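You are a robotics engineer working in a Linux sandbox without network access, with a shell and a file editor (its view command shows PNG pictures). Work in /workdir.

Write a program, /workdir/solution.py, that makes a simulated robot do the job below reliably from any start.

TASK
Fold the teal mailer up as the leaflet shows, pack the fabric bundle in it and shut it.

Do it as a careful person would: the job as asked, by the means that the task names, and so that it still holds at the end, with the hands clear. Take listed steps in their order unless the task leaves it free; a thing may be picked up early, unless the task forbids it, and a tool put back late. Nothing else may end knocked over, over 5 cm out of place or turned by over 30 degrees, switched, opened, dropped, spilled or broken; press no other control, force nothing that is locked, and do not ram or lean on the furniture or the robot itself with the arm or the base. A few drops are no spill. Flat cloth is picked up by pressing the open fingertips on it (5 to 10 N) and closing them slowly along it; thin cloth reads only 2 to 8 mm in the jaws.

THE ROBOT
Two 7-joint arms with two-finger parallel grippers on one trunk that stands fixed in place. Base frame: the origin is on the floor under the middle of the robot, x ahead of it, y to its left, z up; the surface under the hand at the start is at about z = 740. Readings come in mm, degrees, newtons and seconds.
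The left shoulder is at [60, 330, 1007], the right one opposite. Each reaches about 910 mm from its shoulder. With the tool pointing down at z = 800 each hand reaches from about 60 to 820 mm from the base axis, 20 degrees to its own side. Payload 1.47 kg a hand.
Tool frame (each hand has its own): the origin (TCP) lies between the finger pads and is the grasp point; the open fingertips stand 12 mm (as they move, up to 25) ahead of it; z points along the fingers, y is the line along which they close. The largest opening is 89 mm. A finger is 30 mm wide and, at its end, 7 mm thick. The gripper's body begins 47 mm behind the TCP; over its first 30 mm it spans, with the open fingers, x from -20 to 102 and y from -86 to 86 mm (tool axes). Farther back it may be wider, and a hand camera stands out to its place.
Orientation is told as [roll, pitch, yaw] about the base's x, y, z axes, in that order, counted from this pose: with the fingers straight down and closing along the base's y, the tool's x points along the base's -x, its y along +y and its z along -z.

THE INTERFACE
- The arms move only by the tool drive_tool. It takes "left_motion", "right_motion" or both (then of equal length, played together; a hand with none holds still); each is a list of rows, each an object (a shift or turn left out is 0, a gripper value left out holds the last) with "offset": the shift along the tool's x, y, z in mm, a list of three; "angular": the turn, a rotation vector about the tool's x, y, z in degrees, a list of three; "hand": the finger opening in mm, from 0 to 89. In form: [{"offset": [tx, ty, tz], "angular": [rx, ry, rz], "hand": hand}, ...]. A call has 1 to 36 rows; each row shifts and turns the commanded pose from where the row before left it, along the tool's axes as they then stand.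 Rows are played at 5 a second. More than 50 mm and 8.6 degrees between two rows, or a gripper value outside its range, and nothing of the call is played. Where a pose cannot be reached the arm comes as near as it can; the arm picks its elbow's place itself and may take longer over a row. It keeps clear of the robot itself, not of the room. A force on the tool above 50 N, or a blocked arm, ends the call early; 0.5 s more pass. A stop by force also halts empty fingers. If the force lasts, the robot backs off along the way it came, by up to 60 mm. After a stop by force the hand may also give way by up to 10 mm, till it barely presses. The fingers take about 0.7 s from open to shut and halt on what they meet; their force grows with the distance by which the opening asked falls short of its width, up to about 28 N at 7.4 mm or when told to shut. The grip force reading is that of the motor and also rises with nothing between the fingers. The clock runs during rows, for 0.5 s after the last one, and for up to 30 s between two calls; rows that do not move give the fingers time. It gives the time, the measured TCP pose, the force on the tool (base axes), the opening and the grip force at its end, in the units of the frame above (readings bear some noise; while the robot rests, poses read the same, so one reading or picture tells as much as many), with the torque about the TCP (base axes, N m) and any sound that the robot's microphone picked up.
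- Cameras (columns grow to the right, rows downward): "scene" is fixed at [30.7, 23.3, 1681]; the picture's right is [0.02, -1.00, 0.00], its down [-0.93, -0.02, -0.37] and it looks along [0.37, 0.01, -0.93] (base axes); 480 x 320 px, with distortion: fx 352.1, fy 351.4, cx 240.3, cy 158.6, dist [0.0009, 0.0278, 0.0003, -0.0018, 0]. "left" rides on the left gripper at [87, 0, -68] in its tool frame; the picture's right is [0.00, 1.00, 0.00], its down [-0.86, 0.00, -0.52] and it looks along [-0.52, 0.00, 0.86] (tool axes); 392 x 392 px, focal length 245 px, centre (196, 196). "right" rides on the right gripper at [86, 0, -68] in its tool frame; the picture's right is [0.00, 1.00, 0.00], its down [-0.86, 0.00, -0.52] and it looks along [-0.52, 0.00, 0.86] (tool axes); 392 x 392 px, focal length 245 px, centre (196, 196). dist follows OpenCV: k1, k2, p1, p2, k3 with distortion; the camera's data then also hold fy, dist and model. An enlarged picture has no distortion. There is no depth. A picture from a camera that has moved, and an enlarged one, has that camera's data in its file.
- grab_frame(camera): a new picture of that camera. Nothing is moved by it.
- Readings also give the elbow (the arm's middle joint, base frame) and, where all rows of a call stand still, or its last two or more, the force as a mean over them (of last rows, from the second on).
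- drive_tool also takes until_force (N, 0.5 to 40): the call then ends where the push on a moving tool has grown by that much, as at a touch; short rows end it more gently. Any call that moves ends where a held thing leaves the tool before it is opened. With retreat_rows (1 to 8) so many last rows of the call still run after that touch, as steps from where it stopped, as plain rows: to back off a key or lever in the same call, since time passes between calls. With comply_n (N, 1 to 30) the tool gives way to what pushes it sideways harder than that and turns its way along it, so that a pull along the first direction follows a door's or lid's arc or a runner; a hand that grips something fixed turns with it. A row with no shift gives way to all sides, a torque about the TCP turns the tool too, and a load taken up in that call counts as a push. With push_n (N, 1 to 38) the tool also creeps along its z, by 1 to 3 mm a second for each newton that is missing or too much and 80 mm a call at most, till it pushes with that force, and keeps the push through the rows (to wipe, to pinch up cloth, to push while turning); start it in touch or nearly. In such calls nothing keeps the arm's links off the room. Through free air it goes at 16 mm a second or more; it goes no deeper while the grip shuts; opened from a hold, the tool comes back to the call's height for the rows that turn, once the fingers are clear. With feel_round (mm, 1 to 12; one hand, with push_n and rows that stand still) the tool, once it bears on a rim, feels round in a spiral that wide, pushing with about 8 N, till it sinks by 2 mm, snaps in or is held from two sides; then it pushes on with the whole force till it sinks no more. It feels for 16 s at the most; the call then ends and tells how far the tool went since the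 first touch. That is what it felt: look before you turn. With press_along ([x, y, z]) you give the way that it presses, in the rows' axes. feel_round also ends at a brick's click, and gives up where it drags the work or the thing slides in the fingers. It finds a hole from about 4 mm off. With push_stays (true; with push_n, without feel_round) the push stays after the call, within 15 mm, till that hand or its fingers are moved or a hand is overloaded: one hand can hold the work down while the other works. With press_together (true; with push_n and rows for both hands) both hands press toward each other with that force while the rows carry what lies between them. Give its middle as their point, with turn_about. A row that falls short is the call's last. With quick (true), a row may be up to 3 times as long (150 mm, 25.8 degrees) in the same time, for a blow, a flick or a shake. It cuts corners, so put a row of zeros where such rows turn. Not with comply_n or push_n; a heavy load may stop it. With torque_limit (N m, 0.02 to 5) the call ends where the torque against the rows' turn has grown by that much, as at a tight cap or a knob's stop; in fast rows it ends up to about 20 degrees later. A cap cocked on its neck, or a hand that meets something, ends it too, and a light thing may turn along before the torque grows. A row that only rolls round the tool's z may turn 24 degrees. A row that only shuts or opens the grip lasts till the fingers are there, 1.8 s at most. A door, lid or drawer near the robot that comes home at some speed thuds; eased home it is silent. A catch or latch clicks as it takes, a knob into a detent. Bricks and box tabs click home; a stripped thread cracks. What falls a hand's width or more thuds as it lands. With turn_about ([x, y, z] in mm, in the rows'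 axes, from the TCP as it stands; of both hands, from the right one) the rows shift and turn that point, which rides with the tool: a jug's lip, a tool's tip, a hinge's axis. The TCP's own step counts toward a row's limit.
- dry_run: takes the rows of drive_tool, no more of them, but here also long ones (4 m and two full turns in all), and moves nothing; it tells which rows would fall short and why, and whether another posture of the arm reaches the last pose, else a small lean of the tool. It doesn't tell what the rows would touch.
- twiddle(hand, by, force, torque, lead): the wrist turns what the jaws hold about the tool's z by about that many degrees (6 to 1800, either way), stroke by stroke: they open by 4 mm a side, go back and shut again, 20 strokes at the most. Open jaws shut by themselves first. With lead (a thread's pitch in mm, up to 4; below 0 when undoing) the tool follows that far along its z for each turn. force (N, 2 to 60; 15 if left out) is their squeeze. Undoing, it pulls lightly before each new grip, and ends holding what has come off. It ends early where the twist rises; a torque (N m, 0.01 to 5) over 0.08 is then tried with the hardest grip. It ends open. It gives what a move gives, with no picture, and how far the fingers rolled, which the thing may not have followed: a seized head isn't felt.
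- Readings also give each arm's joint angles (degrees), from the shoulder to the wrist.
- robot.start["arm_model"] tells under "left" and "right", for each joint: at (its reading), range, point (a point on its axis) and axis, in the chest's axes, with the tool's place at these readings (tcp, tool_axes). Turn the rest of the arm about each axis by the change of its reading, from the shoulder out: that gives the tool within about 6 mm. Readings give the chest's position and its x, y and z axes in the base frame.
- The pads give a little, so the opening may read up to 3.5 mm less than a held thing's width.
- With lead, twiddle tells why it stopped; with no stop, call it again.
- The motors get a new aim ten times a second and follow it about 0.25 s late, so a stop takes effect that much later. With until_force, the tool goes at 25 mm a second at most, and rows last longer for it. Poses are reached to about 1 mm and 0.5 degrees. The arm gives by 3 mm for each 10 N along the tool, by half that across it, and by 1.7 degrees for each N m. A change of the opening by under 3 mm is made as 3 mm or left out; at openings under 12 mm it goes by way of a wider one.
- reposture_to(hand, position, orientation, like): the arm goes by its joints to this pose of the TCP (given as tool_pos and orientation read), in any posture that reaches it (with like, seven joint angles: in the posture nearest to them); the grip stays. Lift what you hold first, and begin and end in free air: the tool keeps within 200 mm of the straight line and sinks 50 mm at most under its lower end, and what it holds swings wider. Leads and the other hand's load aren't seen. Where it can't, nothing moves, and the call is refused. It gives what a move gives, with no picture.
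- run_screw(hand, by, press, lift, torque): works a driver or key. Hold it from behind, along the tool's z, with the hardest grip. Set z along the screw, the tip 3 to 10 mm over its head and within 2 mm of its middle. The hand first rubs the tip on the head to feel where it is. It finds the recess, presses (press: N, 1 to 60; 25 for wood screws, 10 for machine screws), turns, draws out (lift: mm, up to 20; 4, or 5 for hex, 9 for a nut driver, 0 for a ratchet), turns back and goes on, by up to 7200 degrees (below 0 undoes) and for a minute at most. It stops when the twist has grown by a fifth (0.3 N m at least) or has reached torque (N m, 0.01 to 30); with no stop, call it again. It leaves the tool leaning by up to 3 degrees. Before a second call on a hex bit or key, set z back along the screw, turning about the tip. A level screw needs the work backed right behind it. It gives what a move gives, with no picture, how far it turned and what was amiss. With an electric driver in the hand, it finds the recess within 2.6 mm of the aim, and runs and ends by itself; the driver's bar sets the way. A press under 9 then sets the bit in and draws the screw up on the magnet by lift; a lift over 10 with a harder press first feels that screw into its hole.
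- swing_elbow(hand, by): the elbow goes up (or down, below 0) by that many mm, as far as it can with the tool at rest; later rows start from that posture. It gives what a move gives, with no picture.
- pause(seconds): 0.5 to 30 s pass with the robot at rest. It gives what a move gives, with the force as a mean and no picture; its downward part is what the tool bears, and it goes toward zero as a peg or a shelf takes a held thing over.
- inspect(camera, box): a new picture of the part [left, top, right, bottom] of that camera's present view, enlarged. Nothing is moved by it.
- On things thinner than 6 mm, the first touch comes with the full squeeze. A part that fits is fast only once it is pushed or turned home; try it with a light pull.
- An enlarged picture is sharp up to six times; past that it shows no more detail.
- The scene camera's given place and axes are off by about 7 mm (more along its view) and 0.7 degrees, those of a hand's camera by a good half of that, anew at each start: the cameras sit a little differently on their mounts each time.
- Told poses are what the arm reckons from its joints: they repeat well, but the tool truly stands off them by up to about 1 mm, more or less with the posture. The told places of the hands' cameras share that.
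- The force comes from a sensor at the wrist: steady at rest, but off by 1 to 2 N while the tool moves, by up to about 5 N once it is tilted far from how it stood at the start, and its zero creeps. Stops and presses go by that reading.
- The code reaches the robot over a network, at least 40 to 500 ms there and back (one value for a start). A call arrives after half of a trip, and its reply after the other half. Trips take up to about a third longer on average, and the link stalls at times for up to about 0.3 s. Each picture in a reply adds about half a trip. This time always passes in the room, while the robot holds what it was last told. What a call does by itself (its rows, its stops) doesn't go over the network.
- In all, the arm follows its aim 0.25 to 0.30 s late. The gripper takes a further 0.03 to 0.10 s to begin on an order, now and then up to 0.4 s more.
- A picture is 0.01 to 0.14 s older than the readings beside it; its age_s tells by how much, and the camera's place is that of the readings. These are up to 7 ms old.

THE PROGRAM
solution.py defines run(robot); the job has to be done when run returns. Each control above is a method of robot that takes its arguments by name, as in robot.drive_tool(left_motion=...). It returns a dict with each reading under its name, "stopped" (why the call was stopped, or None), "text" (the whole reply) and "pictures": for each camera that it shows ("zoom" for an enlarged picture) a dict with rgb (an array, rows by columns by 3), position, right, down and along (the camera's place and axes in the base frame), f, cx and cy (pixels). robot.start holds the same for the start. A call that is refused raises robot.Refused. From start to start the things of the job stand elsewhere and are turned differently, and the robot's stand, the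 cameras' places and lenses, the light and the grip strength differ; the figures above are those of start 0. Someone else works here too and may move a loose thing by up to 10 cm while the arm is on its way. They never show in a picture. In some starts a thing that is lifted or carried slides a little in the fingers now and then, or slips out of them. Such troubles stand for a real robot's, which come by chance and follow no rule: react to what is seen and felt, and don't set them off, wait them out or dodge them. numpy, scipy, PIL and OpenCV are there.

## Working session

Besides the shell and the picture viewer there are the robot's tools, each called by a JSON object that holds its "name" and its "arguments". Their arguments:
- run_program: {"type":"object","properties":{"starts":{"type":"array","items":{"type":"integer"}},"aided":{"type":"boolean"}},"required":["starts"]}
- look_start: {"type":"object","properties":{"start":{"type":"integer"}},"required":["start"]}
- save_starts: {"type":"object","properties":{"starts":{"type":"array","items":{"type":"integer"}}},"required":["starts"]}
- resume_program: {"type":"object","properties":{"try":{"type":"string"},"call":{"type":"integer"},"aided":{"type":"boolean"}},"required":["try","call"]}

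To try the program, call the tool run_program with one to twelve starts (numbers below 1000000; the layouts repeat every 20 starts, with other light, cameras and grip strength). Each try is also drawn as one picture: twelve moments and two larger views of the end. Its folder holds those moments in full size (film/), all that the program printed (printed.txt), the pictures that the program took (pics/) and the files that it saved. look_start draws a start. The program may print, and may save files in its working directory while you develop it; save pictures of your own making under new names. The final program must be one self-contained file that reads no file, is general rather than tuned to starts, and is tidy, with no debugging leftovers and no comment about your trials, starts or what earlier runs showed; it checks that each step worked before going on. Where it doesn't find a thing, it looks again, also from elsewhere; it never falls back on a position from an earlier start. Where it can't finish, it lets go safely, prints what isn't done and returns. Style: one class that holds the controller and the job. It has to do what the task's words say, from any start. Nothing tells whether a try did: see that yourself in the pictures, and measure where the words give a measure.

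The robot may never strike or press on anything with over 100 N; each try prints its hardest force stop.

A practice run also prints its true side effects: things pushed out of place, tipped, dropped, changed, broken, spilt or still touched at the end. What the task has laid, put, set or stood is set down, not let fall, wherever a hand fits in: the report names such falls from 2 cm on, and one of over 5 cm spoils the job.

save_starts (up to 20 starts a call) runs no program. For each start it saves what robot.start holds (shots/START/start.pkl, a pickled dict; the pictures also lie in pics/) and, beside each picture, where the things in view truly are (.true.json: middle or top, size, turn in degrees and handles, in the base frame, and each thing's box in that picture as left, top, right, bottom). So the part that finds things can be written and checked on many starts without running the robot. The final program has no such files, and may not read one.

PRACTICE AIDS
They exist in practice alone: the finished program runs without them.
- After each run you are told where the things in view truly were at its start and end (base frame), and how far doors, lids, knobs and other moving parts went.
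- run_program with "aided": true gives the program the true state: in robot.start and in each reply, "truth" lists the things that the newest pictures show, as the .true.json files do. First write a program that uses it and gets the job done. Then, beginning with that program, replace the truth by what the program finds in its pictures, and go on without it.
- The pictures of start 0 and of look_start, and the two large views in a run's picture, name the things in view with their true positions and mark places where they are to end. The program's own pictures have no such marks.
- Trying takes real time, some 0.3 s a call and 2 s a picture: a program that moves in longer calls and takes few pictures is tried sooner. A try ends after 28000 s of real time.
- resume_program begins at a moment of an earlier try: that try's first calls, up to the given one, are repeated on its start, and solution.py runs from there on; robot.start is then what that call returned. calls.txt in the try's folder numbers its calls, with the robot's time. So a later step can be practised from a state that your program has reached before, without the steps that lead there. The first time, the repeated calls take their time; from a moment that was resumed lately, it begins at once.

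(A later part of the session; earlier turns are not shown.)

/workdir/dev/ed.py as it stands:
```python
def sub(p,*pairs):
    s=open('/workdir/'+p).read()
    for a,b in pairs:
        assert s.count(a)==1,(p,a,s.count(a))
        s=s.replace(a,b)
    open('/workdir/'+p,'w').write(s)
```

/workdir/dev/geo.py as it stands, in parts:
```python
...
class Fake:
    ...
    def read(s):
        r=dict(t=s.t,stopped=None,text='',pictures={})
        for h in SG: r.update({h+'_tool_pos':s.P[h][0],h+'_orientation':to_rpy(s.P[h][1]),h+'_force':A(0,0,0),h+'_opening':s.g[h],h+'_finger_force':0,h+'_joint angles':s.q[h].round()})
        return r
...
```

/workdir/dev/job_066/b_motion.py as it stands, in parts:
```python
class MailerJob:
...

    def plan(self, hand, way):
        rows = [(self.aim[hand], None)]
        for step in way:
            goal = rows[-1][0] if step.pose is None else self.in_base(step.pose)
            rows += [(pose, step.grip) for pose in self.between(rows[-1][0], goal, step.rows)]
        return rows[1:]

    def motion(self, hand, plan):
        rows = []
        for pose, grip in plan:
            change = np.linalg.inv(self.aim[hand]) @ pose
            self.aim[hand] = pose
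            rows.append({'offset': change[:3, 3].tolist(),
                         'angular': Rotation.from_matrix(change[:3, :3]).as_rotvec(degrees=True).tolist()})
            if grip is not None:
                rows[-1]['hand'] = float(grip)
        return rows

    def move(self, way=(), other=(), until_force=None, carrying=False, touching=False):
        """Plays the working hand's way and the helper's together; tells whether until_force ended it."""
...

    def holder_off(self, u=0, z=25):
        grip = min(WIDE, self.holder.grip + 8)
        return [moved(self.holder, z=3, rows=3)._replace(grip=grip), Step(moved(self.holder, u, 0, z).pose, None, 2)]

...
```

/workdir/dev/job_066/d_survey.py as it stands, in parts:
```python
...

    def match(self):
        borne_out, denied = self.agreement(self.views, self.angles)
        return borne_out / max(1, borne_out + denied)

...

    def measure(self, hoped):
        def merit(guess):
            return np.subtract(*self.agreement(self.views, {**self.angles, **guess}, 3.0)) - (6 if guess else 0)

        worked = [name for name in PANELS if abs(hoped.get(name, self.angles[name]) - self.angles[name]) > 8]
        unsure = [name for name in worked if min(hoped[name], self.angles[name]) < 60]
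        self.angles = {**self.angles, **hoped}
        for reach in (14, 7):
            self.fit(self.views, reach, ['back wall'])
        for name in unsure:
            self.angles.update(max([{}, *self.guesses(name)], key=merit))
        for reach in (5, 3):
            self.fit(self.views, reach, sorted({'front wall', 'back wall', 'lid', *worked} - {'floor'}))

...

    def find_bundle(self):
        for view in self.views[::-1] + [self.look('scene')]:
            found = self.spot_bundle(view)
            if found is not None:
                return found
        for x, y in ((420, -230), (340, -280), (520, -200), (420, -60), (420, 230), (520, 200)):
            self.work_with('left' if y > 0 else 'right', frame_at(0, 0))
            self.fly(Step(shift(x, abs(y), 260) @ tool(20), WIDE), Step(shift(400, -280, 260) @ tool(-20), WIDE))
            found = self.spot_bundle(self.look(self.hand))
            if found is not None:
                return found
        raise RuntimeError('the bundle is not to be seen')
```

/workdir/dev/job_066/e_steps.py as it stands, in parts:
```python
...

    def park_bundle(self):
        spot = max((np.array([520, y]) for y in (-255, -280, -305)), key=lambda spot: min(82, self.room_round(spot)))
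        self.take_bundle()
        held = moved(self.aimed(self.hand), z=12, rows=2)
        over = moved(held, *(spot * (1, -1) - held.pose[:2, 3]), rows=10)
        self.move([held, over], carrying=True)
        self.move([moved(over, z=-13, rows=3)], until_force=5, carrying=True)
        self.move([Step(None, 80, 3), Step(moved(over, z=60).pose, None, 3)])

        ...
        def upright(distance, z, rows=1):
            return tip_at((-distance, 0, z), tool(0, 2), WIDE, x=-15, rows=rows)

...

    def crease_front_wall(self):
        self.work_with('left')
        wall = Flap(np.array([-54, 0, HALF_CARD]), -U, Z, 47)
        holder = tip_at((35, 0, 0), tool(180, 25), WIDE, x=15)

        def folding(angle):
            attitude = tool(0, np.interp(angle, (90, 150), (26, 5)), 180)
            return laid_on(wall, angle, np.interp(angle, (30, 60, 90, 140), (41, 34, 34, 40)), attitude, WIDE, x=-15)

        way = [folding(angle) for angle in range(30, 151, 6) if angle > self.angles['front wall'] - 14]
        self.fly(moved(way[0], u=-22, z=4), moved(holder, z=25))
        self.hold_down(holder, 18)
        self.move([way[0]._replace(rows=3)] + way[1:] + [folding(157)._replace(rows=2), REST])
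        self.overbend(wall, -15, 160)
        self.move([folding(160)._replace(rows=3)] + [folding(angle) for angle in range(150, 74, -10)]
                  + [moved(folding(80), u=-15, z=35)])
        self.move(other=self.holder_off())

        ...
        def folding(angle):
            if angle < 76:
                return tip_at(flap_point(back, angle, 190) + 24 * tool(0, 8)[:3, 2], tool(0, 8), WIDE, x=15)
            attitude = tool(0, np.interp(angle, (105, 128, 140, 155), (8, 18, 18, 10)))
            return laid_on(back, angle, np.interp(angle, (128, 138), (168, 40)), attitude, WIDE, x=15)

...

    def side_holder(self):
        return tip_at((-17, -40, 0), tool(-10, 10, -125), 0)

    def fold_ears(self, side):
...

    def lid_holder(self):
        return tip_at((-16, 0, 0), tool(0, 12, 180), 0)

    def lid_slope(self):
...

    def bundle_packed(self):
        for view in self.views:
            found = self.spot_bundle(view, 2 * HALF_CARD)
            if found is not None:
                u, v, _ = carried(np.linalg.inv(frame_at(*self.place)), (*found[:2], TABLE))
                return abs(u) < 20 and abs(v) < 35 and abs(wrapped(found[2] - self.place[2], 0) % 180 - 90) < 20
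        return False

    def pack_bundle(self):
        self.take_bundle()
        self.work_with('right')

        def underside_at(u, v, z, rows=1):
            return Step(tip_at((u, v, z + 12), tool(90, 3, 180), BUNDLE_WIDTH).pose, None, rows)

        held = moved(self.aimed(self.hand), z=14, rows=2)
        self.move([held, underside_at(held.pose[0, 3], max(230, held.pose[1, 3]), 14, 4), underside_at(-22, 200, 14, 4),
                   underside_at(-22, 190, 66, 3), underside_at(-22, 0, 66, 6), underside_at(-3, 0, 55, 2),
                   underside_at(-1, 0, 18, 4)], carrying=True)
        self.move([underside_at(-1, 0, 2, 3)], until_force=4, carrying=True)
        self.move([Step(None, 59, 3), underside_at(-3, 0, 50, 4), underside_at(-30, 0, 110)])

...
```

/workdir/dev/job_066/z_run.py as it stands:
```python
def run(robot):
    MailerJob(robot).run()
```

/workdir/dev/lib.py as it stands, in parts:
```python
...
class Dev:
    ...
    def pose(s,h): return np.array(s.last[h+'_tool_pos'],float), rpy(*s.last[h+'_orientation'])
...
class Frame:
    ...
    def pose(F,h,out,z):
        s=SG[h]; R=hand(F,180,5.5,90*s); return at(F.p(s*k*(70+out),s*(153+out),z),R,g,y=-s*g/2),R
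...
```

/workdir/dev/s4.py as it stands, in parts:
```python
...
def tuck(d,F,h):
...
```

```bash
cd /workdir; python3 - <<'E'
exec(open('/workdir/dev/ed.py').read())
sub('job/e_steps.py',
("""        self.move([held, underside_at(held.pose[0, 3], max(230, held.pose[1, 3]), 14, 4), underside_at(-22, 200, 14, 4),
                   underside_at(-22, 190, 66, 3), underside_at(-22, 0, 66, 6), underside_at(-3, 0, 55, 2),
                   underside_at(-1, 0, 18, 4)], carrying=True)
""","""        self.move([held, underside_at(held.pose[0, 3], max(230, held.pose[1, 3]), 14, 4), underside_at(-24, 200, 14, 4),
                   underside_at(-24, 190, 66, 3), underside_at(-24, 62, 66, 4), underside_at(-12, 35, 66),
                   underside_at(-6, 0, 63), underside_at(-3, 0, 55, 2), underside_at(-1, 0, 18, 4)], carrying=True)
"""),
("""    def pack_bundle(self):
""","""    def pack_bundle(self):
        \"\"\"Carries the bundle low, lifts it over the right wall in front of the wing and sets it down inside.\"\"\"
"""),
("""    def park_bundle(self):
""","""    def park_bundle(self):
        \"\"\"Sets the bundle down to the right, clear of the folding.\"\"\"
"""),
("""    def crease_front_wall(self):
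""","""    def crease_front_wall(self):
        \"\"\"Bends the front wall nearly flat onto the floor, from where it springs back to upright.\"\"\"
"""),
("""    def bundle_packed(self):
""","""    def bundle_packed(self):
        \"\"\"Whether the bundle lies lengthwise on the mailer's floor, with room left for the wings and the tuck.\"\"\"
"""),
("""    def side_holder(self):
""","""    def side_holder(self):
        \"\"\"Where the helper pins the floor while a side is folded.\"\"\"
"""),
("""    def lid_holder(self):
""","""    def lid_holder(self):
        \"\"\"Where the helper pins the floor while the lid's flaps are folded.\"\"\"
"""),
)
sub('job/b_motion.py',
("""    def plan(self, hand, way):
""","""    def plan(self, hand, way):
        \"\"\"A way of steps as rows of base pose and grip.\"\"\"
"""),
("""    def motion(self, hand, plan):
""","""    def motion(self, hand, plan):
        \"\"\"Planned rows in the form that drive_tool takes; the hand's aim moves on to the last of them.\"\"\"
"""),
("""    def holder_off(self, u=0, z=25):
""","""    def holder_off(self, u=0, z=25):
        \"\"\"The steps that take the helper off the mailer.\"\"\"
"""),
)
sub('job/d_survey.py',
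("""    def measure(self, hoped):
""","""    def measure(self, hoped):
        \"\"\"Fits the model to the latest pictures; a crease that was worked on may or may not stand as hoped.\"\"\"
"""),
("""    def match(self):
""","""    def match(self):
        \"\"\"The share of the model's edges that the latest pictures bear out.\"\"\"
"""),
("""    def find_bundle(self):
""","""    def find_bundle(self):
        \"\"\"Finds the bundle in the latest pictures, or else by looking from several places.\"\"\"
"""),
)
E
cat > mk.sh <<'E'
#!/bin/bash
# mk.sh dev -> development build; mk.sh -> final build
cd /workdir
python3 - "$1" <<'P'
import sys,glob
parts=[open(f).read().strip('\n') for f in sorted(glob.glob('job/[a-y]_*.py'))]
text=parts[0]+'\n\n\n'+'\n\n'.join(parts[1:])+'\n\n\n'
text+=open('dev/spy.py').read()+open('dev/m.py').read() if sys.argv[1]=='dev' else open('job/z_run.py').read()
open('solution.py','w').write(text)
P
python3 -m py_compile solution.py
E
./mk.sh; wc solution.py; awk 'length>120{print FILENAME": "FNR": "length}' solution.py; python3 -m pyflakes solution.py 2>&1 | head; python3 -m pycodestyle --max-line-length=120 solution.py 2>&1 | head; python3 - <<'E'
import re
s=open('/workdir/solution.py').read()
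for n in re.findall(r'def (\w+)',s)+re.findall(r'^([A-Z_]+) =',s,re.M):
    if len(re.findall(r'\b'+n+r'\b',s))<2: print('unused',n)
print([l for l in s.splitlines() if '#' in l]); print([l.strip() for l in s.splitlines() if 'print(' in l or 'open(' in l])
E
python3 dev/lfo.py 3 | tail -8
```

```text
 1281  7710 66008 solution.py
python3.13: No module named pyflakes
python3.13: No module named pycodestyle
unused __init__
['    # Moving the hands', '                # Card that slides out of the jaws and the brief jolt of a touch are part of folding, so carry on.', '    # Seeing', '    # Making room', '        goal[0] += np.clip(goal[0] - self.place[0], 0, 8)  # The blank lags behind the fingers.', '    # Front and back walls', '    # Ears and side walls', '        # The hands come and go on a slant, which keeps the rear one between the lid and the leaflet.', '    # Tuck and wings', '    # Packing and shutting', '    # The job']
["print(f'The {hand} hand did not come free: {trouble}')", "print(f'Trouble while trying to {name}: {trouble}')", "print('The mailer is folded, packed and shut.')", "print(f'Not done: {name}, and all that follows it ({trouble}).')"]
square the walls 
     L9: (28, (578, -15, 48), 'r', 'camera', 'square_walls') 
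     L3: (41, (578, -15, 48), 'r', 'camera', 'square_walls')
pack the bundle 
     L3: (24, (582, -174, 102), 'r', 'camera', 'pack_bundle')
shut the lid 
     L9: (38, (576, -15, 68), 'r', 'camera', 'shut_lid')
The mailer is folded, packed and shut.
```

```bash
cd /workdir; cp -r job dev/job_067; cp solution.py dev/final_067.py
```

```text
(no output)
```

{"name": "run_program", "arguments": {"starts": [100,102,104,105,106,107,108,110,111,112,113,116]}}

```text
start 100: the program ran to its end; ended at 786 s after 323 calls; force stops 0; side effects: none; picture: runs/067_start100/film.png
truly, at the start (base frame, mm): teal mailer middle [299.0, 100.0, 741.0], turned -92.0 degrees; fabric bundle middle [391.0, -175.0, 755.0], turned -163.0 degrees; teal mailer inside top [303.0, 100.0, 743.0], turned -92.0 degrees; teal mailer right lid wing middle [449.0, -15.0, 741.0], turned to 0.0 degrees (shut 90.0, open 0.0); teal mailer right back ear middle [370.0, -26.0, 741.0], turned to 0.0 degrees (shut 90.0, open 0.0); teal mailer right inner wall middle [292.0, -80.0, 741.0], turned to 0.0 degrees (shut 90.0, open 0.0); teal mailer right wall top middle [293.0, -54.0, 741.0], turned to 0.0 degrees (shut 90.0, open 0.0); teal mailer right outer wall middle [294.0, -27.0, 741.0], turned to 0.0 degrees (shut 90.0, open 0.0); teal mailer left back ear middle [380.0, 220.0, 741.0], turned to 0.0 degrees (shut 90.0, open 0.0); teal mailer left lid wing middle [458.0, 202.0, 741.0], turned to 0.0 degrees (shut 90.0, open 0.0); teal mailer lid middle [452.0, 94.0, 741.0], turned to -0.0 degrees (shut 90.0, open 0.0); teal mailer left outer wall middle [304.0, 227.0, 741.0], turned to 0.0 degrees (shut 90.0, open 0.0); teal mailer left wall top middle [305.0,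 254.0, 741.0], turned to 0.0 degrees (shut 90.0, open 0.0); teal mailer tuck flap middle [524.0, 91.0, 741.0], turned to -0.0 degrees (shut 90.0, open 0.0); teal mailer back wall middle [376.0, 97.0, 741.0], turned to -0.0 degrees (shut 90.0, open 0.0); teal mailer left inner wall middle [306.0, 280.0, 741.0], turned to 0.0 degrees (shut 90.0, open 0.0)
truly, at the end (base frame, mm): teal mailer inside top [375.0, -1.0, 743.0], turned -91.0 degrees; teal mailer left wall top middle [372.0, 99.0, 789.0], turned to 87.2 degrees (shut 90.0, open 0.0); teal mailer left lid wing middle [371.0, 91.0, 769.0], turned to 90.8 degrees (shut 90.0, open 0.0); teal mailer right wall top middle [370.0, -101.0, 789.0], turned to 89.8 degrees (shut 90.0, open 0.0); teal mailer left outer wall middle [372.0, 103.0, 765.0], turned to 89.4 degrees (shut 90.0, open 0.0); teal mailer left inner wall middle [372.0, 96.0, 766.0], turned to 92.0 degrees (shut 90.0, open 0.0); teal mailer lid middle [371.0, -1.0, 786.0], turned to 91.2 degrees (shut 90.0, open 0.0); teal mailer right lid wing middle [370.0, -93.0, 769.0], turned to 88.7 degrees (shut 90.0, open 0.0); teal mailer right outer wall middle [370.0, -104.0, 765.0], turned to 89.4 degrees (shut 90.0, open 0.0); teal mailer right inner wall middle [370.0, -97.0, 765.0], turned to 89.3 degrees (shut 90.0, open 0.0); teal mailer back wall middle [424.0, -1.0, 765.0], turned to 91.3 degrees (shut 90.0, open 0.0); teal mailer front wall middle [316.0, 0.0, 765.0], turned to 89.2 degrees (shut 90.0, open 0.0); teal mailer tuck flap middle [319.0, -1.0, 764.0], turned to 88.2 degrees (shut 90.0, open 0.0); leaflet middle [744.0, 90.0, 873.0], turned -95.0 degrees
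truly, parts that move: teal mailer right lid wing turns from 90 (shut) to 0 (open) degrees: 0 at the start, 0 to 88.8 on the way, 88.7 at the end; teal mailer right back ear turns from 90 (shut) to 0 (open) degrees: 0 at the start, -66 to 121.7 on the way, 89.4 at the end; teal mailer right inner wall turns from 90 (shut) to 0 (open) degrees: 0 at the start, 0 to 109.2 on the way, 89.3 at the end; teal mailer right wall top turns from 90 (shut) to 0 (open) degrees: 0 at the start, -0.3 to 90.4 on the way, 89.8 at the end; teal mailer right outer wall turns from 90 (shut) to 0 (open) degrees: 0 at the start, -0.5 to 90.6 on the way, 89.4 at the end; teal mailer left back ear turns from 90 (shut) to 0 (open) degrees: 0 at the start, -66 to 117.5 on the way, 89.4 at the end; teal mailer left lid wing turns from 90 (shut) to 0 (open) degrees: 0 at the start, 0 to 163.5 on the way, 90.8 at the end; teal mailer lid turns from 90 (shut) to 0 (open) degrees: -0 at the start, -18.6 to 91.2 on the way, 91.2 at the end
The mailer is folded, packed and shut.

start 102: the program ran to its end; ended at 869 s after 321 calls; force stops 0; side effects: none; picture: runs/067_start102/film.png
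truly, at the start (base frame, mm): teal mailer middle [419.0, 33.0, 741.0], turned 11.0 degrees; fabric bundle middle [565.0, -135.0, 755.0], turned -44.0 degrees; teal mailer inside top [418.0, 37.0, 743.0], turned 11.0 degrees; teal mailer lid middle [389.0, 184.0, 741.0], turned to -0.0 degrees (shut 90.0, open 0.0); teal mailer back wall middle [404.0, 109.0, 741.0], turned to -0.0 degrees (shut 90.0, open 0.0); teal mailer right lid wing middle [495.0, 207.0, 741.0], turned to 0.0 degrees (shut 90.0, open 0.0); teal mailer tuck flap middle [375.0, 255.0, 741.0], turned to -0.0 degrees (shut 90.0, open 0.0); teal mailer right back ear middle [525.0, 132.0, 741.0], turned to 0.0 degrees (shut 90.0, open 0.0); teal mailer front wall middle [434.0, -42.0, 741.0], turned to 0.0 degrees (shut 90.0, open 0.0); teal mailer left front ear middle [313.0, -66.0, 741.0], turned to -0.0 degrees (shut 90.0, open 0.0); teal mailer left lid wing middle [282.0, 164.0, 741.0], turned to 0.0 degrees (shut 90.0, open 0.0); teal mailer right outer wall middle [543.0, 58.0, 741.0], turned to 0.0 degrees (shut 90.0, open 0.0); teal mailer left back ear middle [283.0, 84.0, 741.0], turned to 0.0 degrees (shut 90.0, open 0.0); teal mailer right wall top middle [570.0, 64.0, 741.0], turned to 0.0 degrees (shut 90.0, open 0.0); teal mailer right inner wall middle [596.0, 69.0, 741.0], turned to 0.0 degrees (shut 90.0, open 0.0); teal mailer left outer wall middle [294.0, 8.0, 741.0], turned to -0.0 degrees (shut 90.0, open 0.0)
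truly, at the end (base frame, mm): teal mailer inside top [373.0, 0.0, 743.0], turned -89.0 degrees; teal mailer left wall top middle [367.0, 100.0, 789.0], turned to 87.0 degrees (shut 90.0, open 0.0); teal mailer left lid wing middle [367.0, 92.0, 769.0], turned to 88.9 degrees (shut 90.0, open 0.0); teal mailer right wall top middle [370.0, -101.0, 789.0], turned to 88.5 degrees (shut 90.0, open 0.0); teal mailer left outer wall middle [367.0, 103.0, 765.0], turned to 89.4 degrees (shut 90.0, open 0.0); teal mailer left inner wall middle [367.0, 96.0, 766.0], turned to 92.2 degrees (shut 90.0, open 0.0); teal mailer lid middle [369.0, 0.0, 786.0], turned to 91.0 degrees (shut 90.0, open 0.0); teal mailer right lid wing middle [370.0, -93.0, 769.0], turned to 88.6 degrees (shut 90.0, open 0.0); teal mailer right outer wall middle [370.0, -104.0, 765.0], turned to 89.4 degrees (shut 90.0, open 0.0); teal mailer right inner wall middle [370.0, -97.0, 766.0], turned to 90.7 degrees (shut 90.0, open 0.0); teal mailer back wall middle [422.0, 0.0, 765.0], turned to 91.5 degrees (shut 90.0, open 0.0); teal mailer front wall middle [314.0, -1.0, 765.0], turned to 89.0 degrees (shut 90.0, open 0.0); teal mailer tuck flap middle [317.0, -1.0, 764.0], turned to 88.5 degrees (shut 90.0, open 0.0); leaflet middle [815.0, 88.0, 873.0], turned -91.0 degrees
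truly, parts that move: teal mailer lid turns from 90 (shut) to 0 (open) degrees: -0 at the start, -18.1 to 91 on the way, 91 at the end; teal mailer back wall turns from 90 (shut) to 0 (open) degrees: -0 at the start, -0 to 158.8 on the way, 91.5 at the end; teal mailer right lid wing turns from 90 (shut) to 0 (open) degrees: 0 at the start, 0 to 88.6 on the way, 88.6 at the end; teal mailer tuck flap turns from 90 (shut) to 0 (open) degrees: -0 at the start, -0.4 to 116.5 on the way, 88.5 at the end; teal mailer right back ear turns from 90 (shut) to 0 (open) degrees: 0 at the start, -62.2 to 120.3 on the way, 89.4 at the end; teal mailer front wall turns from 90 (shut) to 0 (open) degrees: 0 at the start, -0.1 to 158.9 on the way, 89 at the end; teal mailer left front ear turns from 90 (shut) to 0 (open) degrees: -0 at the start, -71.8 to 150 on the way, 89.4 at the end; teal mailer left lid wing turns from 90 (shut) to 0 (open) degrees: 0 at the start, 0 to 88.9 on the way, 88.9 at the end
The mailer is folded, packed and shut.

start 104: the program ran to its end; ended at 762 s after 316 calls; force stops 2, the hardest at 50 N; side effects: none; picture: runs/067_start104/film.png
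truly, at the start (base frame, mm): teal mailer middle [326.0, 35.0, 741.0], turned -91.0 degrees; fabric bundle middle [427.0, -255.0, 755.0], turned -76.0 degrees; teal mailer inside top [330.0, 35.0, 743.0], turned -91.0 degrees; teal mailer back wall middle [404.0, 33.0, 741.0], turned to -0.0 degrees (shut 90.0, open 0.0); teal mailer left back ear middle [406.0, 156.0, 741.0], turned to 0.0 degrees (shut 90.0, open 0.0); teal mailer left outer wall middle [330.0, 162.0, 741.0], turned to 0.0 degrees (shut 90.0, open 0.0); teal mailer right lid wing middle [479.0, -78.0, 741.0], turned to 0.0 degrees (shut 90.0, open 0.0); teal mailer left wall top middle [330.0, 188.0, 741.0], turned to 0.0 degrees (shut 90.0, open 0.0); teal mailer left lid wing middle [484.0, 140.0, 741.0], turned to 0.0 degrees (shut 90.0, open 0.0); teal mailer lid middle [480.0, 31.0, 741.0], turned to -0.0 degrees (shut 90.0, open 0.0); teal mailer right back ear middle [400.0, -90.0, 741.0], turned to 0.0 degrees (shut 90.0, open 0.0); teal mailer left inner wall middle [331.0, 215.0, 741.0], turned to 0.0 degrees (shut 90.0, open 0.0); teal mailer right inner wall middle [322.0, -146.0, 741.0], turned to 0.0 degrees (shut 90.0, open 0.0); teal mailer front wall middle [249.0, 37.0, 741.0], turned to -0.0 degrees (shut 90.0, open 0.0); teal mailer left front ear middle [253.0, 160.0, 741.0], turned to -0.0 degrees (shut 90.0, open 0.0); teal mailer right wall top middle [323.0, -119.0, 741.0], turned to 0.0 degrees (shut 90.0, open 0.0)
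truly, at the end (base frame, mm): teal mailer inside top [376.0, -5.0, 743.0], turned -88.0 degrees; teal mailer left wall top middle [369.0, 95.0, 789.0], turned to 88.2 degrees (shut 90.0, open 0.0); teal mailer left lid wing middle [369.0, 87.0, 769.0], turned to 88.6 degrees (shut 90.0, open 0.0); teal mailer right wall top middle [374.0, -105.0, 789.0], turned to 86.7 degrees (shut 90.0, open 0.0); teal mailer left outer wall middle [369.0, 98.0, 765.0], turned to 89.4 degrees (shut 90.0, open 0.0); teal mailer left inner wall middle [369.0, 91.0, 766.0], turned to 90.9 degrees (shut 90.0, open 0.0); teal mailer lid middle [372.0, -5.0, 786.0], turned to 91.1 degrees (shut 90.0, open 0.0); teal mailer right lid wing middle [374.0, -97.0, 769.0], turned to 88.6 degrees (shut 90.0, open 0.0); teal mailer right outer wall middle [374.0, -109.0, 765.0], turned to 89.4 degrees (shut 90.0, open 0.0); teal mailer right inner wall middle [374.0, -101.0, 766.0], turned to 92.4 degrees (shut 90.0, open 0.0); teal mailer back wall middle [425.0, -4.0, 765.0], turned to 91.4 degrees (shut 90.0, open 0.0); teal mailer front wall middle [317.0, -7.0, 765.0], turned to 89.1 degrees (shut 90.0, open 0.0); teal mailer tuck flap middle [320.0, -7.0, 764.0], turned to 88.3 degrees (shut 90.0, open 0.0); leaflet middle [776.0, 17.0, 873.0], turned -77.0 degrees
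truly, parts that move: teal mailer back wall turns from 90 (shut) to 0 (open) degrees: -0 at the start, -0 to 161.9 on the way, 91.4 at the end; teal mailer left back ear turns from 90 (shut) to 0 (open) degrees: 0 at the start, -75.1 to 118.6 on the way, 89.4 at the end; teal mailer left outer wall turns from 90 (shut) to 0 (open) degrees: 0 at the start, 0 to 90.6 on the way, 89.4 at the end; teal mailer right lid wing turns from 90 (shut) to 0 (open) degrees: 0 at the start, 0 to 88.6 on the way, 88.6 at the end; teal mailer left wall top turns from 90 (shut) to 0 (open) degrees: 0 at the start, 0 to 97 on the way, 88.2 at the end; teal mailer left lid wing turns from 90 (shut) to 0 (open) degrees: 0 at the start, 0 to 88.6 on the way, 88.6 at the end; teal mailer lid turns from 90 (shut) to 0 (open) degrees: -0 at the start, -19.1 to 91.1 on the way, 91.1 at the end; teal mailer right back ear turns from 90 (shut) to 0 (open) degrees: 0 at the start, -75.1 to 119.5 on the way, 89.5 at the end
The mailer is folded, packed and shut.

start 105: the program ran to its end; ended at 876 s after 327 calls; force stops 2, the hardest at 50 N; side effects: none; picture: runs/067_start105/film.png
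truly, at the start (base frame, mm): teal mailer middle [333.0, 139.0, 741.0], turned -100.0 degrees; fabric bundle middle [367.0, -167.0, 755.0], turned 56.0 degrees; teal mailer inside top [337.0, 138.0, 743.0], turned -100.0 degrees; teal mailer left back ear middle [429.0, 248.0, 741.0], turned to 0.0 degrees (shut 90.0, open 0.0); teal mailer left outer wall middle [355.0, 264.0, 741.0], turned to 0.0 degrees (shut 90.0, open 0.0); teal mailer back wall middle [410.0, 126.0, 741.0], turned to -0.0 degrees (shut 90.0, open 0.0); teal mailer left wall top middle [359.0, 291.0, 741.0], turned to 0.0 degrees (shut 90.0, open 0.0); teal mailer left lid wing middle [504.0, 221.0, 741.0], turned to 0.0 degrees (shut 90.0, open 0.0); teal mailer left inner wall middle [363.0, 317.0, 741.0], turned to 0.0 degrees (shut 90.0, open 0.0); teal mailer right lid wing middle [468.0, 6.0, 741.0], turned to 0.0 degrees (shut 90.0, open 0.0); teal mailer right back ear middle [388.0, 5.0, 741.0], turned to 0.0 degrees (shut 90.0, open 0.0); teal mailer lid middle [485.0, 114.0, 741.0], turned to -0.0 degrees (shut 90.0, open 0.0); teal mailer left front ear middle [279.0, 273.0, 741.0], turned to -0.0 degrees (shut 90.0, open 0.0); teal mailer right inner wall middle [304.0, -39.0, 741.0], turned to 0.0 degrees (shut 90.0, open 0.0); teal mailer front wall middle [257.0, 152.0, 741.0], turned to 0.0 degrees (shut 90.0, open 0.0); teal mailer right wall top middle [308.0, -13.0, 741.0], turned to 0.0 degrees (shut 90.0, open 0.0)
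truly, at the end (base frame, mm): teal mailer inside top [374.0, -1.0, 743.0], turned -89.0 degrees; teal mailer left wall top middle [368.0, 99.0, 789.0], turned to 89.1 degrees (shut 90.0, open 0.0); teal mailer right wall top middle [371.0, -102.0, 789.0], turned to 88.3 degrees (shut 90.0, open 0.0); teal mailer left lid wing middle [368.0, 90.0, 769.0], turned to 92.4 degrees (shut 90.0, open 0.0); teal mailer left outer wall middle [368.0, 102.0, 765.0], turned to 89.4 degrees (shut 90.0, open 0.0); teal mailer left inner wall middle [368.0, 95.0, 766.0], turned to 90.0 degrees (shut 90.0, open 0.0); teal mailer lid middle [370.0, -1.0, 786.0], turned to 91.2 degrees (shut 90.0, open 0.0); teal mailer right lid wing middle [371.0, -94.0, 769.0], turned to 88.6 degrees (shut 90.0, open 0.0); teal mailer right outer wall middle [371.0, -105.0, 765.0], turned to 89.4 degrees (shut 90.0, open 0.0); teal mailer right inner wall middle [371.0, -98.0, 766.0], turned to 90.9 degrees (shut 90.0, open 0.0); teal mailer back wall middle [423.0, -1.0, 765.0], turned to 91.3 degrees (shut 90.0, open 0.0); teal mailer front wall middle [316.0, -2.0, 765.0], turned to 89.2 degrees (shut 90.0, open 0.0); leaflet middle [738.0, 133.0, 873.0], turned -82.0 degrees
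truly, parts that move: teal mailer left back ear turns from 90 (shut) to 0 (open) degrees: 0 at the start, -70.4 to 118.8 on the way, 89.4 at the end; teal mailer left outer wall turns from 90 (shut) to 0 (open) degrees: 0 at the start, 0 to 90.6 on the way, 89.4 at the end; teal mailer back wall turns from 90 (shut) to 0 (open) degrees: -0 at the start, -0 to 161 on the way, 91.3 at the end; teal mailer left wall top turns from 90 (shut) to 0 (open) degrees: 0 at the start, 0 to 92 on the way, 89.1 at the end; teal mailer left lid wing turns from 90 (shut) to 0 (open) degrees: 0 at the start, 0 to 165.5 on the way, 92.4 at the end; teal mailer left inner wall turns from 90 (shut) to 0 (open) degrees: 0 at the start, 0 to 109.7 on the way, 90 at the end; teal mailer right lid wing turns from 90 (shut) to 0 (open) degrees: 0 at the start, 0 to 88.6 on the way, 88.6 at the end; teal mailer right back ear turns from 90 (shut) to 0 (open) degrees: 0 at the start, -70.4 to 119.1 on the way, 89.4 at the end
The mailer is folded, packed and shut.

start 106: the program ran to its end; ended at 793 s after 334 calls; force stops 0; side effects: none; picture: runs/067_start106/film.png
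truly, at the start (base frame, mm): teal mailer middle [441.0, 117.0, 741.0], turned -90.0 degrees; fabric bundle middle [401.0, -161.0, 755.0], turned 103.0 degrees; teal mailer inside top [445.0, 117.0, 743.0], turned -90.0 degrees; teal mailer left outer wall middle [442.0, 244.0, 741.0], turned to 0.0 degrees (shut 90.0, open 0.0); teal mailer left back ear middle [518.0, 240.0, 741.0], turned to 0.0 degrees (shut 90.0, open 0.0); teal mailer left wall top middle [442.0, 271.0, 741.0], turned to 0.0 degrees (shut 90.0, open 0.0); teal mailer left inner wall middle [442.0, 298.0, 741.0], turned to 0.0 degrees (shut 90.0, open 0.0); teal mailer left front ear middle [366.0, 241.0, 741.0], turned to -0.0 degrees (shut 90.0, open 0.0); teal mailer left lid wing middle [597.0, 226.0, 741.0], turned to 0.0 degrees (shut 90.0, open 0.0); teal mailer back wall middle [519.0, 117.0, 741.0], turned to -0.0 degrees (shut 90.0, open 0.0); teal mailer front wall middle [364.0, 118.0, 741.0], turned to 0.0 degrees (shut 90.0, open 0.0); teal mailer right inner wall middle [441.0, -63.0, 741.0], turned to 0.0 degrees (shut 90.0, open 0.0); teal mailer lid middle [595.0, 117.0, 741.0], turned to -0.0 degrees (shut 90.0, open 0.0); teal mailer right wall top middle [441.0, -36.0, 741.0], turned to 0.0 degrees (shut 90.0, open 0.0); teal mailer right outer wall middle [441.0, -10.0, 741.0], turned to 0.0 degrees (shut 90.0, open 0.0); teal mailer right front ear middle [365.0, -6.0, 741.0], turned to -0.0 degrees (shut 90.0, open 0.0)
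truly, at the end (base frame, mm): teal mailer middle [450.0, 2.0, 741.0], turned -89.0 degrees; teal mailer tuck flap middle [398.0, 1.0, 856.0], turned to -1.6 degrees (shut 90.0, open 0.0); teal mailer left lid wing middle [447.0, 95.0, 804.0], turned to 88.6 degrees (shut 90.0, open 0.0); teal mailer left wall top middle [449.0, 102.0, 789.0], turned to 87.8 degrees (shut 90.0, open 0.0); teal mailer lid middle [459.0, 2.0, 817.0], turned to 56.0 degrees (shut 90.0, open 0.0); teal mailer right lid wing middle [450.0, -90.0, 804.0], turned to 88.7 degrees (shut 90.0, open 0.0); teal mailer right wall top middle [452.0, -98.0, 789.0], turned to 87.9 degrees (shut 90.0, open 0.0); teal mailer left outer wall middle [449.0, 106.0, 765.0], turned to 89.4 degrees (shut 90.0, open 0.0); teal mailer right outer wall middle [452.0, -101.0, 765.0], turned to 89.4 degrees (shut 90.0, open 0.0); teal mailer back wall middle [504.0, 3.0, 765.0], turned to 91.4 degrees (shut 90.0, open 0.0); teal mailer front wall middle [396.0, 1.0, 765.0], turned to 89.3 degrees (shut 90.0, open 0.0); leaflet middle [791.0, 159.0, 873.0], turned -92.0 degrees
truly, parts that move: teal mailer left outer wall turns from 90 (shut) to 0 (open) degrees: 0 at the start, 0 to 90.6 on the way, 89.4 at the end; teal mailer left back ear turns from 90 (shut) to 0 (open) degrees: 0 at the start, -62.7 to 121.1 on the way, 89.4 at the end; teal mailer left wall top turns from 90 (shut) to 0 (open) degrees: 0 at the start, 0 to 89 on the way, 87.8 at the end; teal mailer left inner wall turns from 90 (shut) to 0 (open) degrees: 0 at the start, 0 to 104.4 on the way, 91.3 at the end; teal mailer left front ear turns from 90 (shut) to 0 (open) degrees: -0 at the start, -72 to 150.9 on the way, 89.4 at the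 end; teal mailer left lid wing turns from 90 (shut) to 0 (open) degrees: 0 at the start, 0 to 88.7 on the way, 88.6 at the end; teal mailer back wall turns from 90 (shut) to 0 (open) degrees: -0 at the start, -0 to 159.3 on the way, 91.4 at the end; teal mailer front wall turns from 90 (shut) to 0 (open) degrees: 0 at the start, -0.1 to 159 on the way, 89.3 at the end
The mailer is folded, packed and shut.

start 107: the program ran to its end; ended at 823 s after 320 calls; force stops 0; side effects: none; picture: runs/067_start107/film.png
truly, at the start (base frame, mm): teal mailer middle [320.0, 79.0, 741.0], turned -83.0 degrees; fabric bundle middle [471.0, -246.0, 755.0], turned -4.0 degrees; teal mailer inside top [324.0, 80.0, 743.0], turned -83.0 degrees; teal mailer right lid wing middle [488.0, -9.0, 741.0], turned to 0.0 degrees (shut 90.0, open 0.0); teal mailer right back ear middle [411.0, -33.0, 741.0], turned to 0.0 degrees (shut 90.0, open 0.0); teal mailer right inner wall middle [343.0, -99.0, 741.0], turned to 0.0 degrees (shut 90.0, open 0.0); teal mailer left lid wing middle [461.0, 206.0, 741.0], turned to 0.0 degrees (shut 90.0, open 0.0); teal mailer left back ear middle [381.0, 211.0, 741.0], turned to 0.0 degrees (shut 90.0, open 0.0); teal mailer lid middle [472.0, 98.0, 741.0], turned to -0.0 degrees (shut 90.0, open 0.0); teal mailer back wall middle [397.0, 89.0, 741.0], turned to -0.0 degrees (shut 90.0, open 0.0); teal mailer right wall top middle [339.0, -73.0, 741.0], turned to 0.0 degrees (shut 90.0, open 0.0); teal mailer tuck flap middle [544.0, 107.0, 741.0], turned to -0.0 degrees (shut 90.0, open 0.0); teal mailer right outer wall middle [336.0, -47.0, 741.0], turned to 0.0 degrees (shut 90.0, open 0.0); teal mailer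 left outer wall middle [304.0, 205.0, 741.0], turned to 0.0 degrees (shut 90.0, open 0.0); teal mailer left wall top middle [301.0, 232.0, 741.0], turned to 0.0 degrees (shut 90.0, open 0.0); teal mailer left inner wall middle [298.0, 258.0, 741.0], turned to 0.0 degrees (shut 90.0, open 0.0)
truly, at the end (base frame, mm): teal mailer inside top [375.0, -1.0, 743.0], turned -89.0 degrees; teal mailer left wall top middle [371.0, 100.0, 789.0], turned to 87.3 degrees (shut 90.0, open 0.0); teal mailer left lid wing middle [370.0, 92.0, 769.0], turned to 88.6 degrees (shut 90.0, open 0.0); teal mailer right wall top middle [372.0, -101.0, 789.0], turned to 87.7 degrees (shut 90.0, open 0.0); teal mailer left outer wall middle [371.0, 103.0, 765.0], turned to 89.4 degrees (shut 90.0, open 0.0); teal mailer left inner wall middle [371.0, 96.0, 766.0], turned to 91.8 degrees (shut 90.0, open 0.0); teal mailer lid middle [372.0, -1.0, 786.0], turned to 91.1 degrees (shut 90.0, open 0.0); teal mailer right lid wing middle [372.0, -93.0, 769.0], turned to 88.6 degrees (shut 90.0, open 0.0); teal mailer right outer wall middle [372.0, -104.0, 765.0], turned to 89.4 degrees (shut 90.0, open 0.0); teal mailer right inner wall middle [372.0, -97.0, 766.0], turned to 91.4 degrees (shut 90.0, open 0.0); teal mailer back wall middle [425.0, 0.0, 765.0], turned to 91.4 degrees (shut 90.0, open 0.0); teal mailer front wall middle [317.0, -1.0, 765.0], turned to 89.1 degrees (shut 90.0, open 0.0); leaflet middle [734.0, 186.0, 873.0], turned -72.0 degrees
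truly, parts that move: teal mailer right lid wing turns from 90 (shut) to 0 (open) degrees: 0 at the start, 0 to 88.6 on the way, 88.6 at the end; teal mailer right back ear turns from 90 (shut) to 0 (open) degrees: 0 at the start, -59 to 120.5 on the way, 89.5 at the end; teal mailer right inner wall turns from 90 (shut) to 0 (open) degrees: 0 at the start, 0 to 109.9 on the way, 91.4 at the end; teal mailer left lid wing turns from 90 (shut) to 0 (open) degrees: 0 at the start, 0 to 88.6 on the way, 88.6 at the end; teal mailer left back ear turns from 90 (shut) to 0 (open) degrees: 0 at the start, -59 to 121.6 on the way, 89.4 at the end; teal mailer lid turns from 90 (shut) to 0 (open) degrees: -0 at the start, -19.6 to 91.1 on the way, 91.1 at the end; teal mailer back wall turns from 90 (shut) to 0 (open) degrees: -0 at the start, -0 to 157.9 on the way, 91.4 at the end; teal mailer right wall top turns from 90 (shut) to 0 (open) degrees: 0 at the start, -0.4 to 88.5 on the way, 87.7 at the end
The mailer is folded, packed and shut.

start 108: the program ran to its end; ended at 755 s after 315 calls; force stops 0; side effects: none; picture: runs/067_start108/film.png
truly, at the start (base frame, mm): teal mailer middle [331.0, 24.0, 741.0], turned -66.0 degrees; fabric bundle middle [541.0, -98.0, 755.0], turned 131.0 degrees; teal mailer inside top [335.0, 25.0, 743.0], turned -66.0 degrees; teal mailer left lid wing middle [428.0, 186.0, 741.0], turned to 0.0 degrees (shut 90.0, open 0.0); teal mailer tuck flap middle [537.0, 116.0, 741.0], turned to -0.0 degrees (shut 90.0, open 0.0); leaflet middle [717.0, 206.0, 873.0], turned -95.0 degrees; teal mailer lid middle [471.0, 87.0, 741.0], turned to -0.0 degrees (shut 90.0, open 0.0); teal mailer left back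 ear middle [350.0, 167.0, 741.0], turned to 0.0 degrees (shut 90.0, open 0.0); teal mailer back wall middle [402.0, 56.0, 741.0], turned to -0.0 degrees (shut 90.0, open 0.0); teal mailer left outer wall middle [279.0, 140.0, 741.0], turned to 0.0 degrees (shut 90.0, open 0.0); teal mailer left wall top middle [268.0, 164.0, 741.0], turned to 0.0 degrees (shut 90.0, open 0.0); teal mailer left inner wall middle [257.0, 188.0, 741.0], turned to 0.0 degrees (shut 90.0, open 0.0); teal mailer right inner wall middle [405.0, -141.0, 741.0], turned to 0.0 degrees (shut 90.0, open 0.0); teal mailer right lid wing middle [517.0, -12.0, 741.0], turned to 0.0 degrees (shut 90.0, open 0.0); teal mailer right wall top middle [394.0, -117.0, 741.0], turned to 0.0 degrees (shut 90.0, open 0.0); teal mailer right outer wall middle [383.0, -92.0, 741.0], turned to 0.0 degrees (shut 90.0, open 0.0)
truly, at the end (base frame, mm): teal mailer inside top [374.0, -1.0, 743.0], turned -89.0 degrees; teal mailer left wall top middle [368.0, 99.0, 789.0], turned to 87.4 degrees (shut 90.0, open 0.0); teal mailer left lid wing middle [367.0, 91.0, 769.0], turned to 88.6 degrees (shut 90.0, open 0.0); teal mailer right wall top middle [372.0, -102.0, 789.0], turned to 88.1 degrees (shut 90.0, open 0.0); teal mailer left outer wall middle [368.0, 102.0, 765.0], turned to 89.4 degrees (shut 90.0, open 0.0); teal mailer left inner wall middle [368.0, 95.0, 766.0], turned to 91.7 degrees (shut 90.0, open 0.0); teal mailer lid middle [370.0, -2.0, 786.0], turned to 91.0 degrees (shut 90.0, open 0.0); teal mailer right lid wing middle [371.0, -94.0, 769.0], turned to 88.6 degrees (shut 90.0, open 0.0); teal mailer right outer wall middle [372.0, -105.0, 765.0], turned to 89.4 degrees (shut 90.0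, open 0.0); teal mailer right inner wall middle [372.0, -98.0, 766.0], turned to 91.0 degrees (shut 90.0, open 0.0); teal mailer back wall middle [423.0, 0.0, 765.0], turned to 91.5 degrees (shut 90.0, open 0.0); teal mailer front wall middle [315.0, -3.0, 765.0], turned to 89.0 degrees (shut 90.0, open 0.0); teal mailer tuck flap middle [318.0, -3.0, 764.0], turned to 88.5 degrees (shut 90.0, open 0.0); leaflet middle [717.0, 206.0, 873.0], turned -95.0 degrees
truly, parts that move: teal mailer left lid wing turns from 90 (shut) to 0 (open) degrees: 0 at the start, 0 to 88.6 on the way, 88.6 at the end; teal mailer tuck flap turns from 90 (shut) to 0 (open) degrees: -0 at the start, -0.5 to 112.7 on the way, 88.5 at the end; teal mailer lid turns from 90 (shut) to 0 (open) degrees: -0 at the start, -19.7 to 91 on the way, 91 at the end; teal mailer left back ear turns from 90 (shut) to 0 (open) degrees: 0 at the start, -56.3 to 121.6 on the way, 89.4 at the end; teal mailer back wall turns from 90 (shut) to 0 (open) degrees: -0 at the start, -0 to 157.3 on the way, 91.5 at the end; teal mailer left outer wall turns from 90 (shut) to 0 (open) degrees: 0 at the start, 0 to 90.6 on the way, 89.4 at the end; teal mailer left wall top turns from 90 (shut) to 0 (open) degrees: 0 at the start, 0 to 88.3 on the way, 87.4 at the end; teal mailer left inner wall turns from 90 (shut) to 0 (open) degrees: 0 at the start, 0 to 109.5 on the way, 91.7 at the end
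The mailer is folded, packed and shut.

start 110: the program ran to its end; ended at 829 s after 322 calls; force stops 0; side effects: none; picture: runs/067_start110/film.png
truly, at the start (base frame, mm): teal mailer middle [294.0, 185.0, 741.0], turned -101.0 degrees; fabric bundle middle [368.0, -117.0, 755.0], turned 174.0 degrees; teal mailer inside top [298.0, 184.0, 743.0], turned -101.0 degrees; teal mailer right lid wing middle [424.0, 48.0, 741.0], turned to 0.0 degrees (shut 90.0, open 0.0); teal mailer right back ear middle [344.0, 49.0, 741.0], turned to 0.0 degrees (shut 90.0, open 0.0); teal mailer left inner wall middle [329.0, 362.0, 741.0], turned to 0.0 degrees (shut 90.0, open 0.0); teal mailer left back ear middle [393.0, 291.0, 741.0], turned to 0.0 degrees (shut 90.0, open 0.0); teal mailer left wall top middle [324.0, 336.0, 741.0], turned to 0.0 degrees (shut 90.0, open 0.0); teal mailer tuck flap middle [515.0, 140.0, 741.0], turned to -0.0 degrees (shut 90.0, open 0.0); teal mailer lid middle [444.0, 155.0, 741.0], turned to -0.0 degrees (shut 90.0, open 0.0); teal mailer left lid wing middle [467.0, 261.0, 741.0], turned to 0.0 degrees (shut 90.0, open 0.0); teal mailer right inner wall middle [258.0, 8.0, 741.0], turned to 0.0 degrees (shut 90.0, open 0.0); teal mailer right wall top middle [263.0, 34.0, 741.0], turned to 0.0 degrees (shut 90.0, open 0.0); teal mailer left outer wall middle [319.0, 309.0, 741.0], turned to 0.0 degrees (shut 90.0, open 0.0); teal mailer right outer wall middle [269.0, 60.0, 741.0], turned to 0.0 degrees (shut 90.0, open 0.0); leaflet middle [710.0, 122.0, 873.0], turned -85.0 degrees
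truly, at the end (base frame, mm): teal mailer inside top [376.0, -1.0, 743.0], turned -90.0 degrees; teal mailer left wall top middle [371.0, 99.0, 789.0], turned to 87.4 degrees (shut 90.0, open 0.0); teal mailer left lid wing middle [371.0, 91.0, 769.0], turned to 88.6 degrees (shut 90.0, open 0.0); teal mailer right wall top middle [372.0, -101.0, 789.0], turned to 88.9 degrees (shut 90.0, open 0.0); teal mailer left outer wall middle [371.0, 102.0, 765.0], turned to 89.4 degrees (shut 90.0, open 0.0); teal mailer left inner wall middle [371.0, 95.0, 766.0], turned to 91.8 degrees (shut 90.0, open 0.0); teal mailer lid middle [372.0, -1.0, 786.0], turned to 91.1 degrees (shut 90.0, open 0.0); teal mailer right lid wing middle [371.0, -93.0, 769.0], turned to 88.9 degrees (shut 90.0, open 0.0); teal mailer right outer wall middle [372.0, -105.0, 765.0], turned to 89.4 degrees (shut 90.0, open 0.0); teal mailer right inner wall middle [372.0, -98.0, 766.0], turned to 90.3 degrees (shut 90.0, open 0.0); teal mailer back wall middle [425.0, -1.0, 765.0], turned to 91.4 degrees (shut 90.0, open 0.0); teal mailer front wall middle [317.0, -1.0, 765.0], turned to 89.1 degrees (shut 90.0, open 0.0); teal mailer tuck flap middle [320.0, -1.0, 764.0], turned to 88.3 degrees (shut 90.0, open 0.0); leaflet middle [710.0, 122.0, 873.0], turned -85.0 degrees
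truly, parts that move: teal mailer right lid wing turns from 90 (shut) to 0 (open) degrees: 0 at the start, 0 to 89 on the way, 88.9 at the end; teal mailer right back ear turns from 90 (shut) to 0 (open) degrees: 0 at the start, -61.3 to 121.3 on the way, 89.4 at the end; teal mailer left inner wall turns from 90 (shut) to 0 (open) degrees: 0 at the start, 0 to 109.6 on the way, 91.8 at the end; teal mailer left back ear turns from 90 (shut) to 0 (open) degrees: 0 at the start, -61.3 to 119.9 on the way, 89.4 at the end; teal mailer left wall top turns from 90 (shut) to 0 (open) degrees: 0 at the start, 0 to 89 on the way, 87.4 at the end; teal mailer tuck flap turns from 90 (shut) to 0 (open) degrees: -0 at the start, -0.1 to 113.2 on the way, 88.3 at the end; teal mailer lid turns from 90 (shut) to 0 (open) degrees: -0 at the start, -19.8 to 91.1 on the way, 91.1 at the end; teal mailer left lid wing turns from 90 (shut) to 0 (open) degrees: 0 at the start, -0.1 to 88.6 on the way, 88.6 at the end
The mailer is folded, packed and shut.

start 111: the program ran to its end; ended at 856 s after 323 calls; force stops 0; side effects: none; picture: runs/067_start111/film.png
truly, at the start (base frame, mm): teal mailer middle [336.0, 137.0, 741.0], turned -104.0 degrees; fabric bundle middle [509.0, -288.0, 755.0], turned -32.0 degrees; teal mailer inside top [340.0, 136.0, 743.0], turned -104.0 degrees; teal mailer left back ear middle [440.0, 238.0, 741.0], turned to 0.0 degrees (shut 90.0, open 0.0); teal mailer left lid wing middle [513.0, 204.0, 741.0], turned to 0.0 degrees (shut 90.0, open 0.0); teal mailer left outer wall middle [367.0, 260.0, 741.0], turned to 0.0 degrees (shut 90.0, open 0.0); teal mailer left wall top middle [373.0, 286.0, 741.0], turned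 to 0.0 degrees (shut 90.0, open 0.0); teal mailer left inner wall middle [380.0, 311.0, 741.0], turned to 0.0 degrees (shut 90.0, open 0.0); teal mailer back wall middle [411.0, 118.0, 741.0], turned to -0.0 degrees (shut 90.0, open 0.0); teal mailer lid middle [485.0, 99.0, 741.0], turned to -0.0 degrees (shut 90.0, open 0.0); teal mailer left front ear middle [292.0, 275.0, 741.0], turned to -0.0 degrees (shut 90.0, open 0.0); leaflet middle [713.0, 170.0, 873.0], turned -81.0 degrees; teal mailer tuck flap middle [555.0, 82.0, 741.0], turned to -0.0 degrees (shut 90.0, open 0.0); teal mailer right lid wing middle [460.0, -6.0, 741.0], turned to 0.0 degrees (shut 90.0, open 0.0); teal mailer front wall middle [261.0, 155.0, 741.0], turned to 0.0 degrees (shut 90.0, open 0.0); teal mailer right back ear middle [380.0, -1.0, 741.0], turned to 0.0 degrees (shut 90.0, open 0.0)
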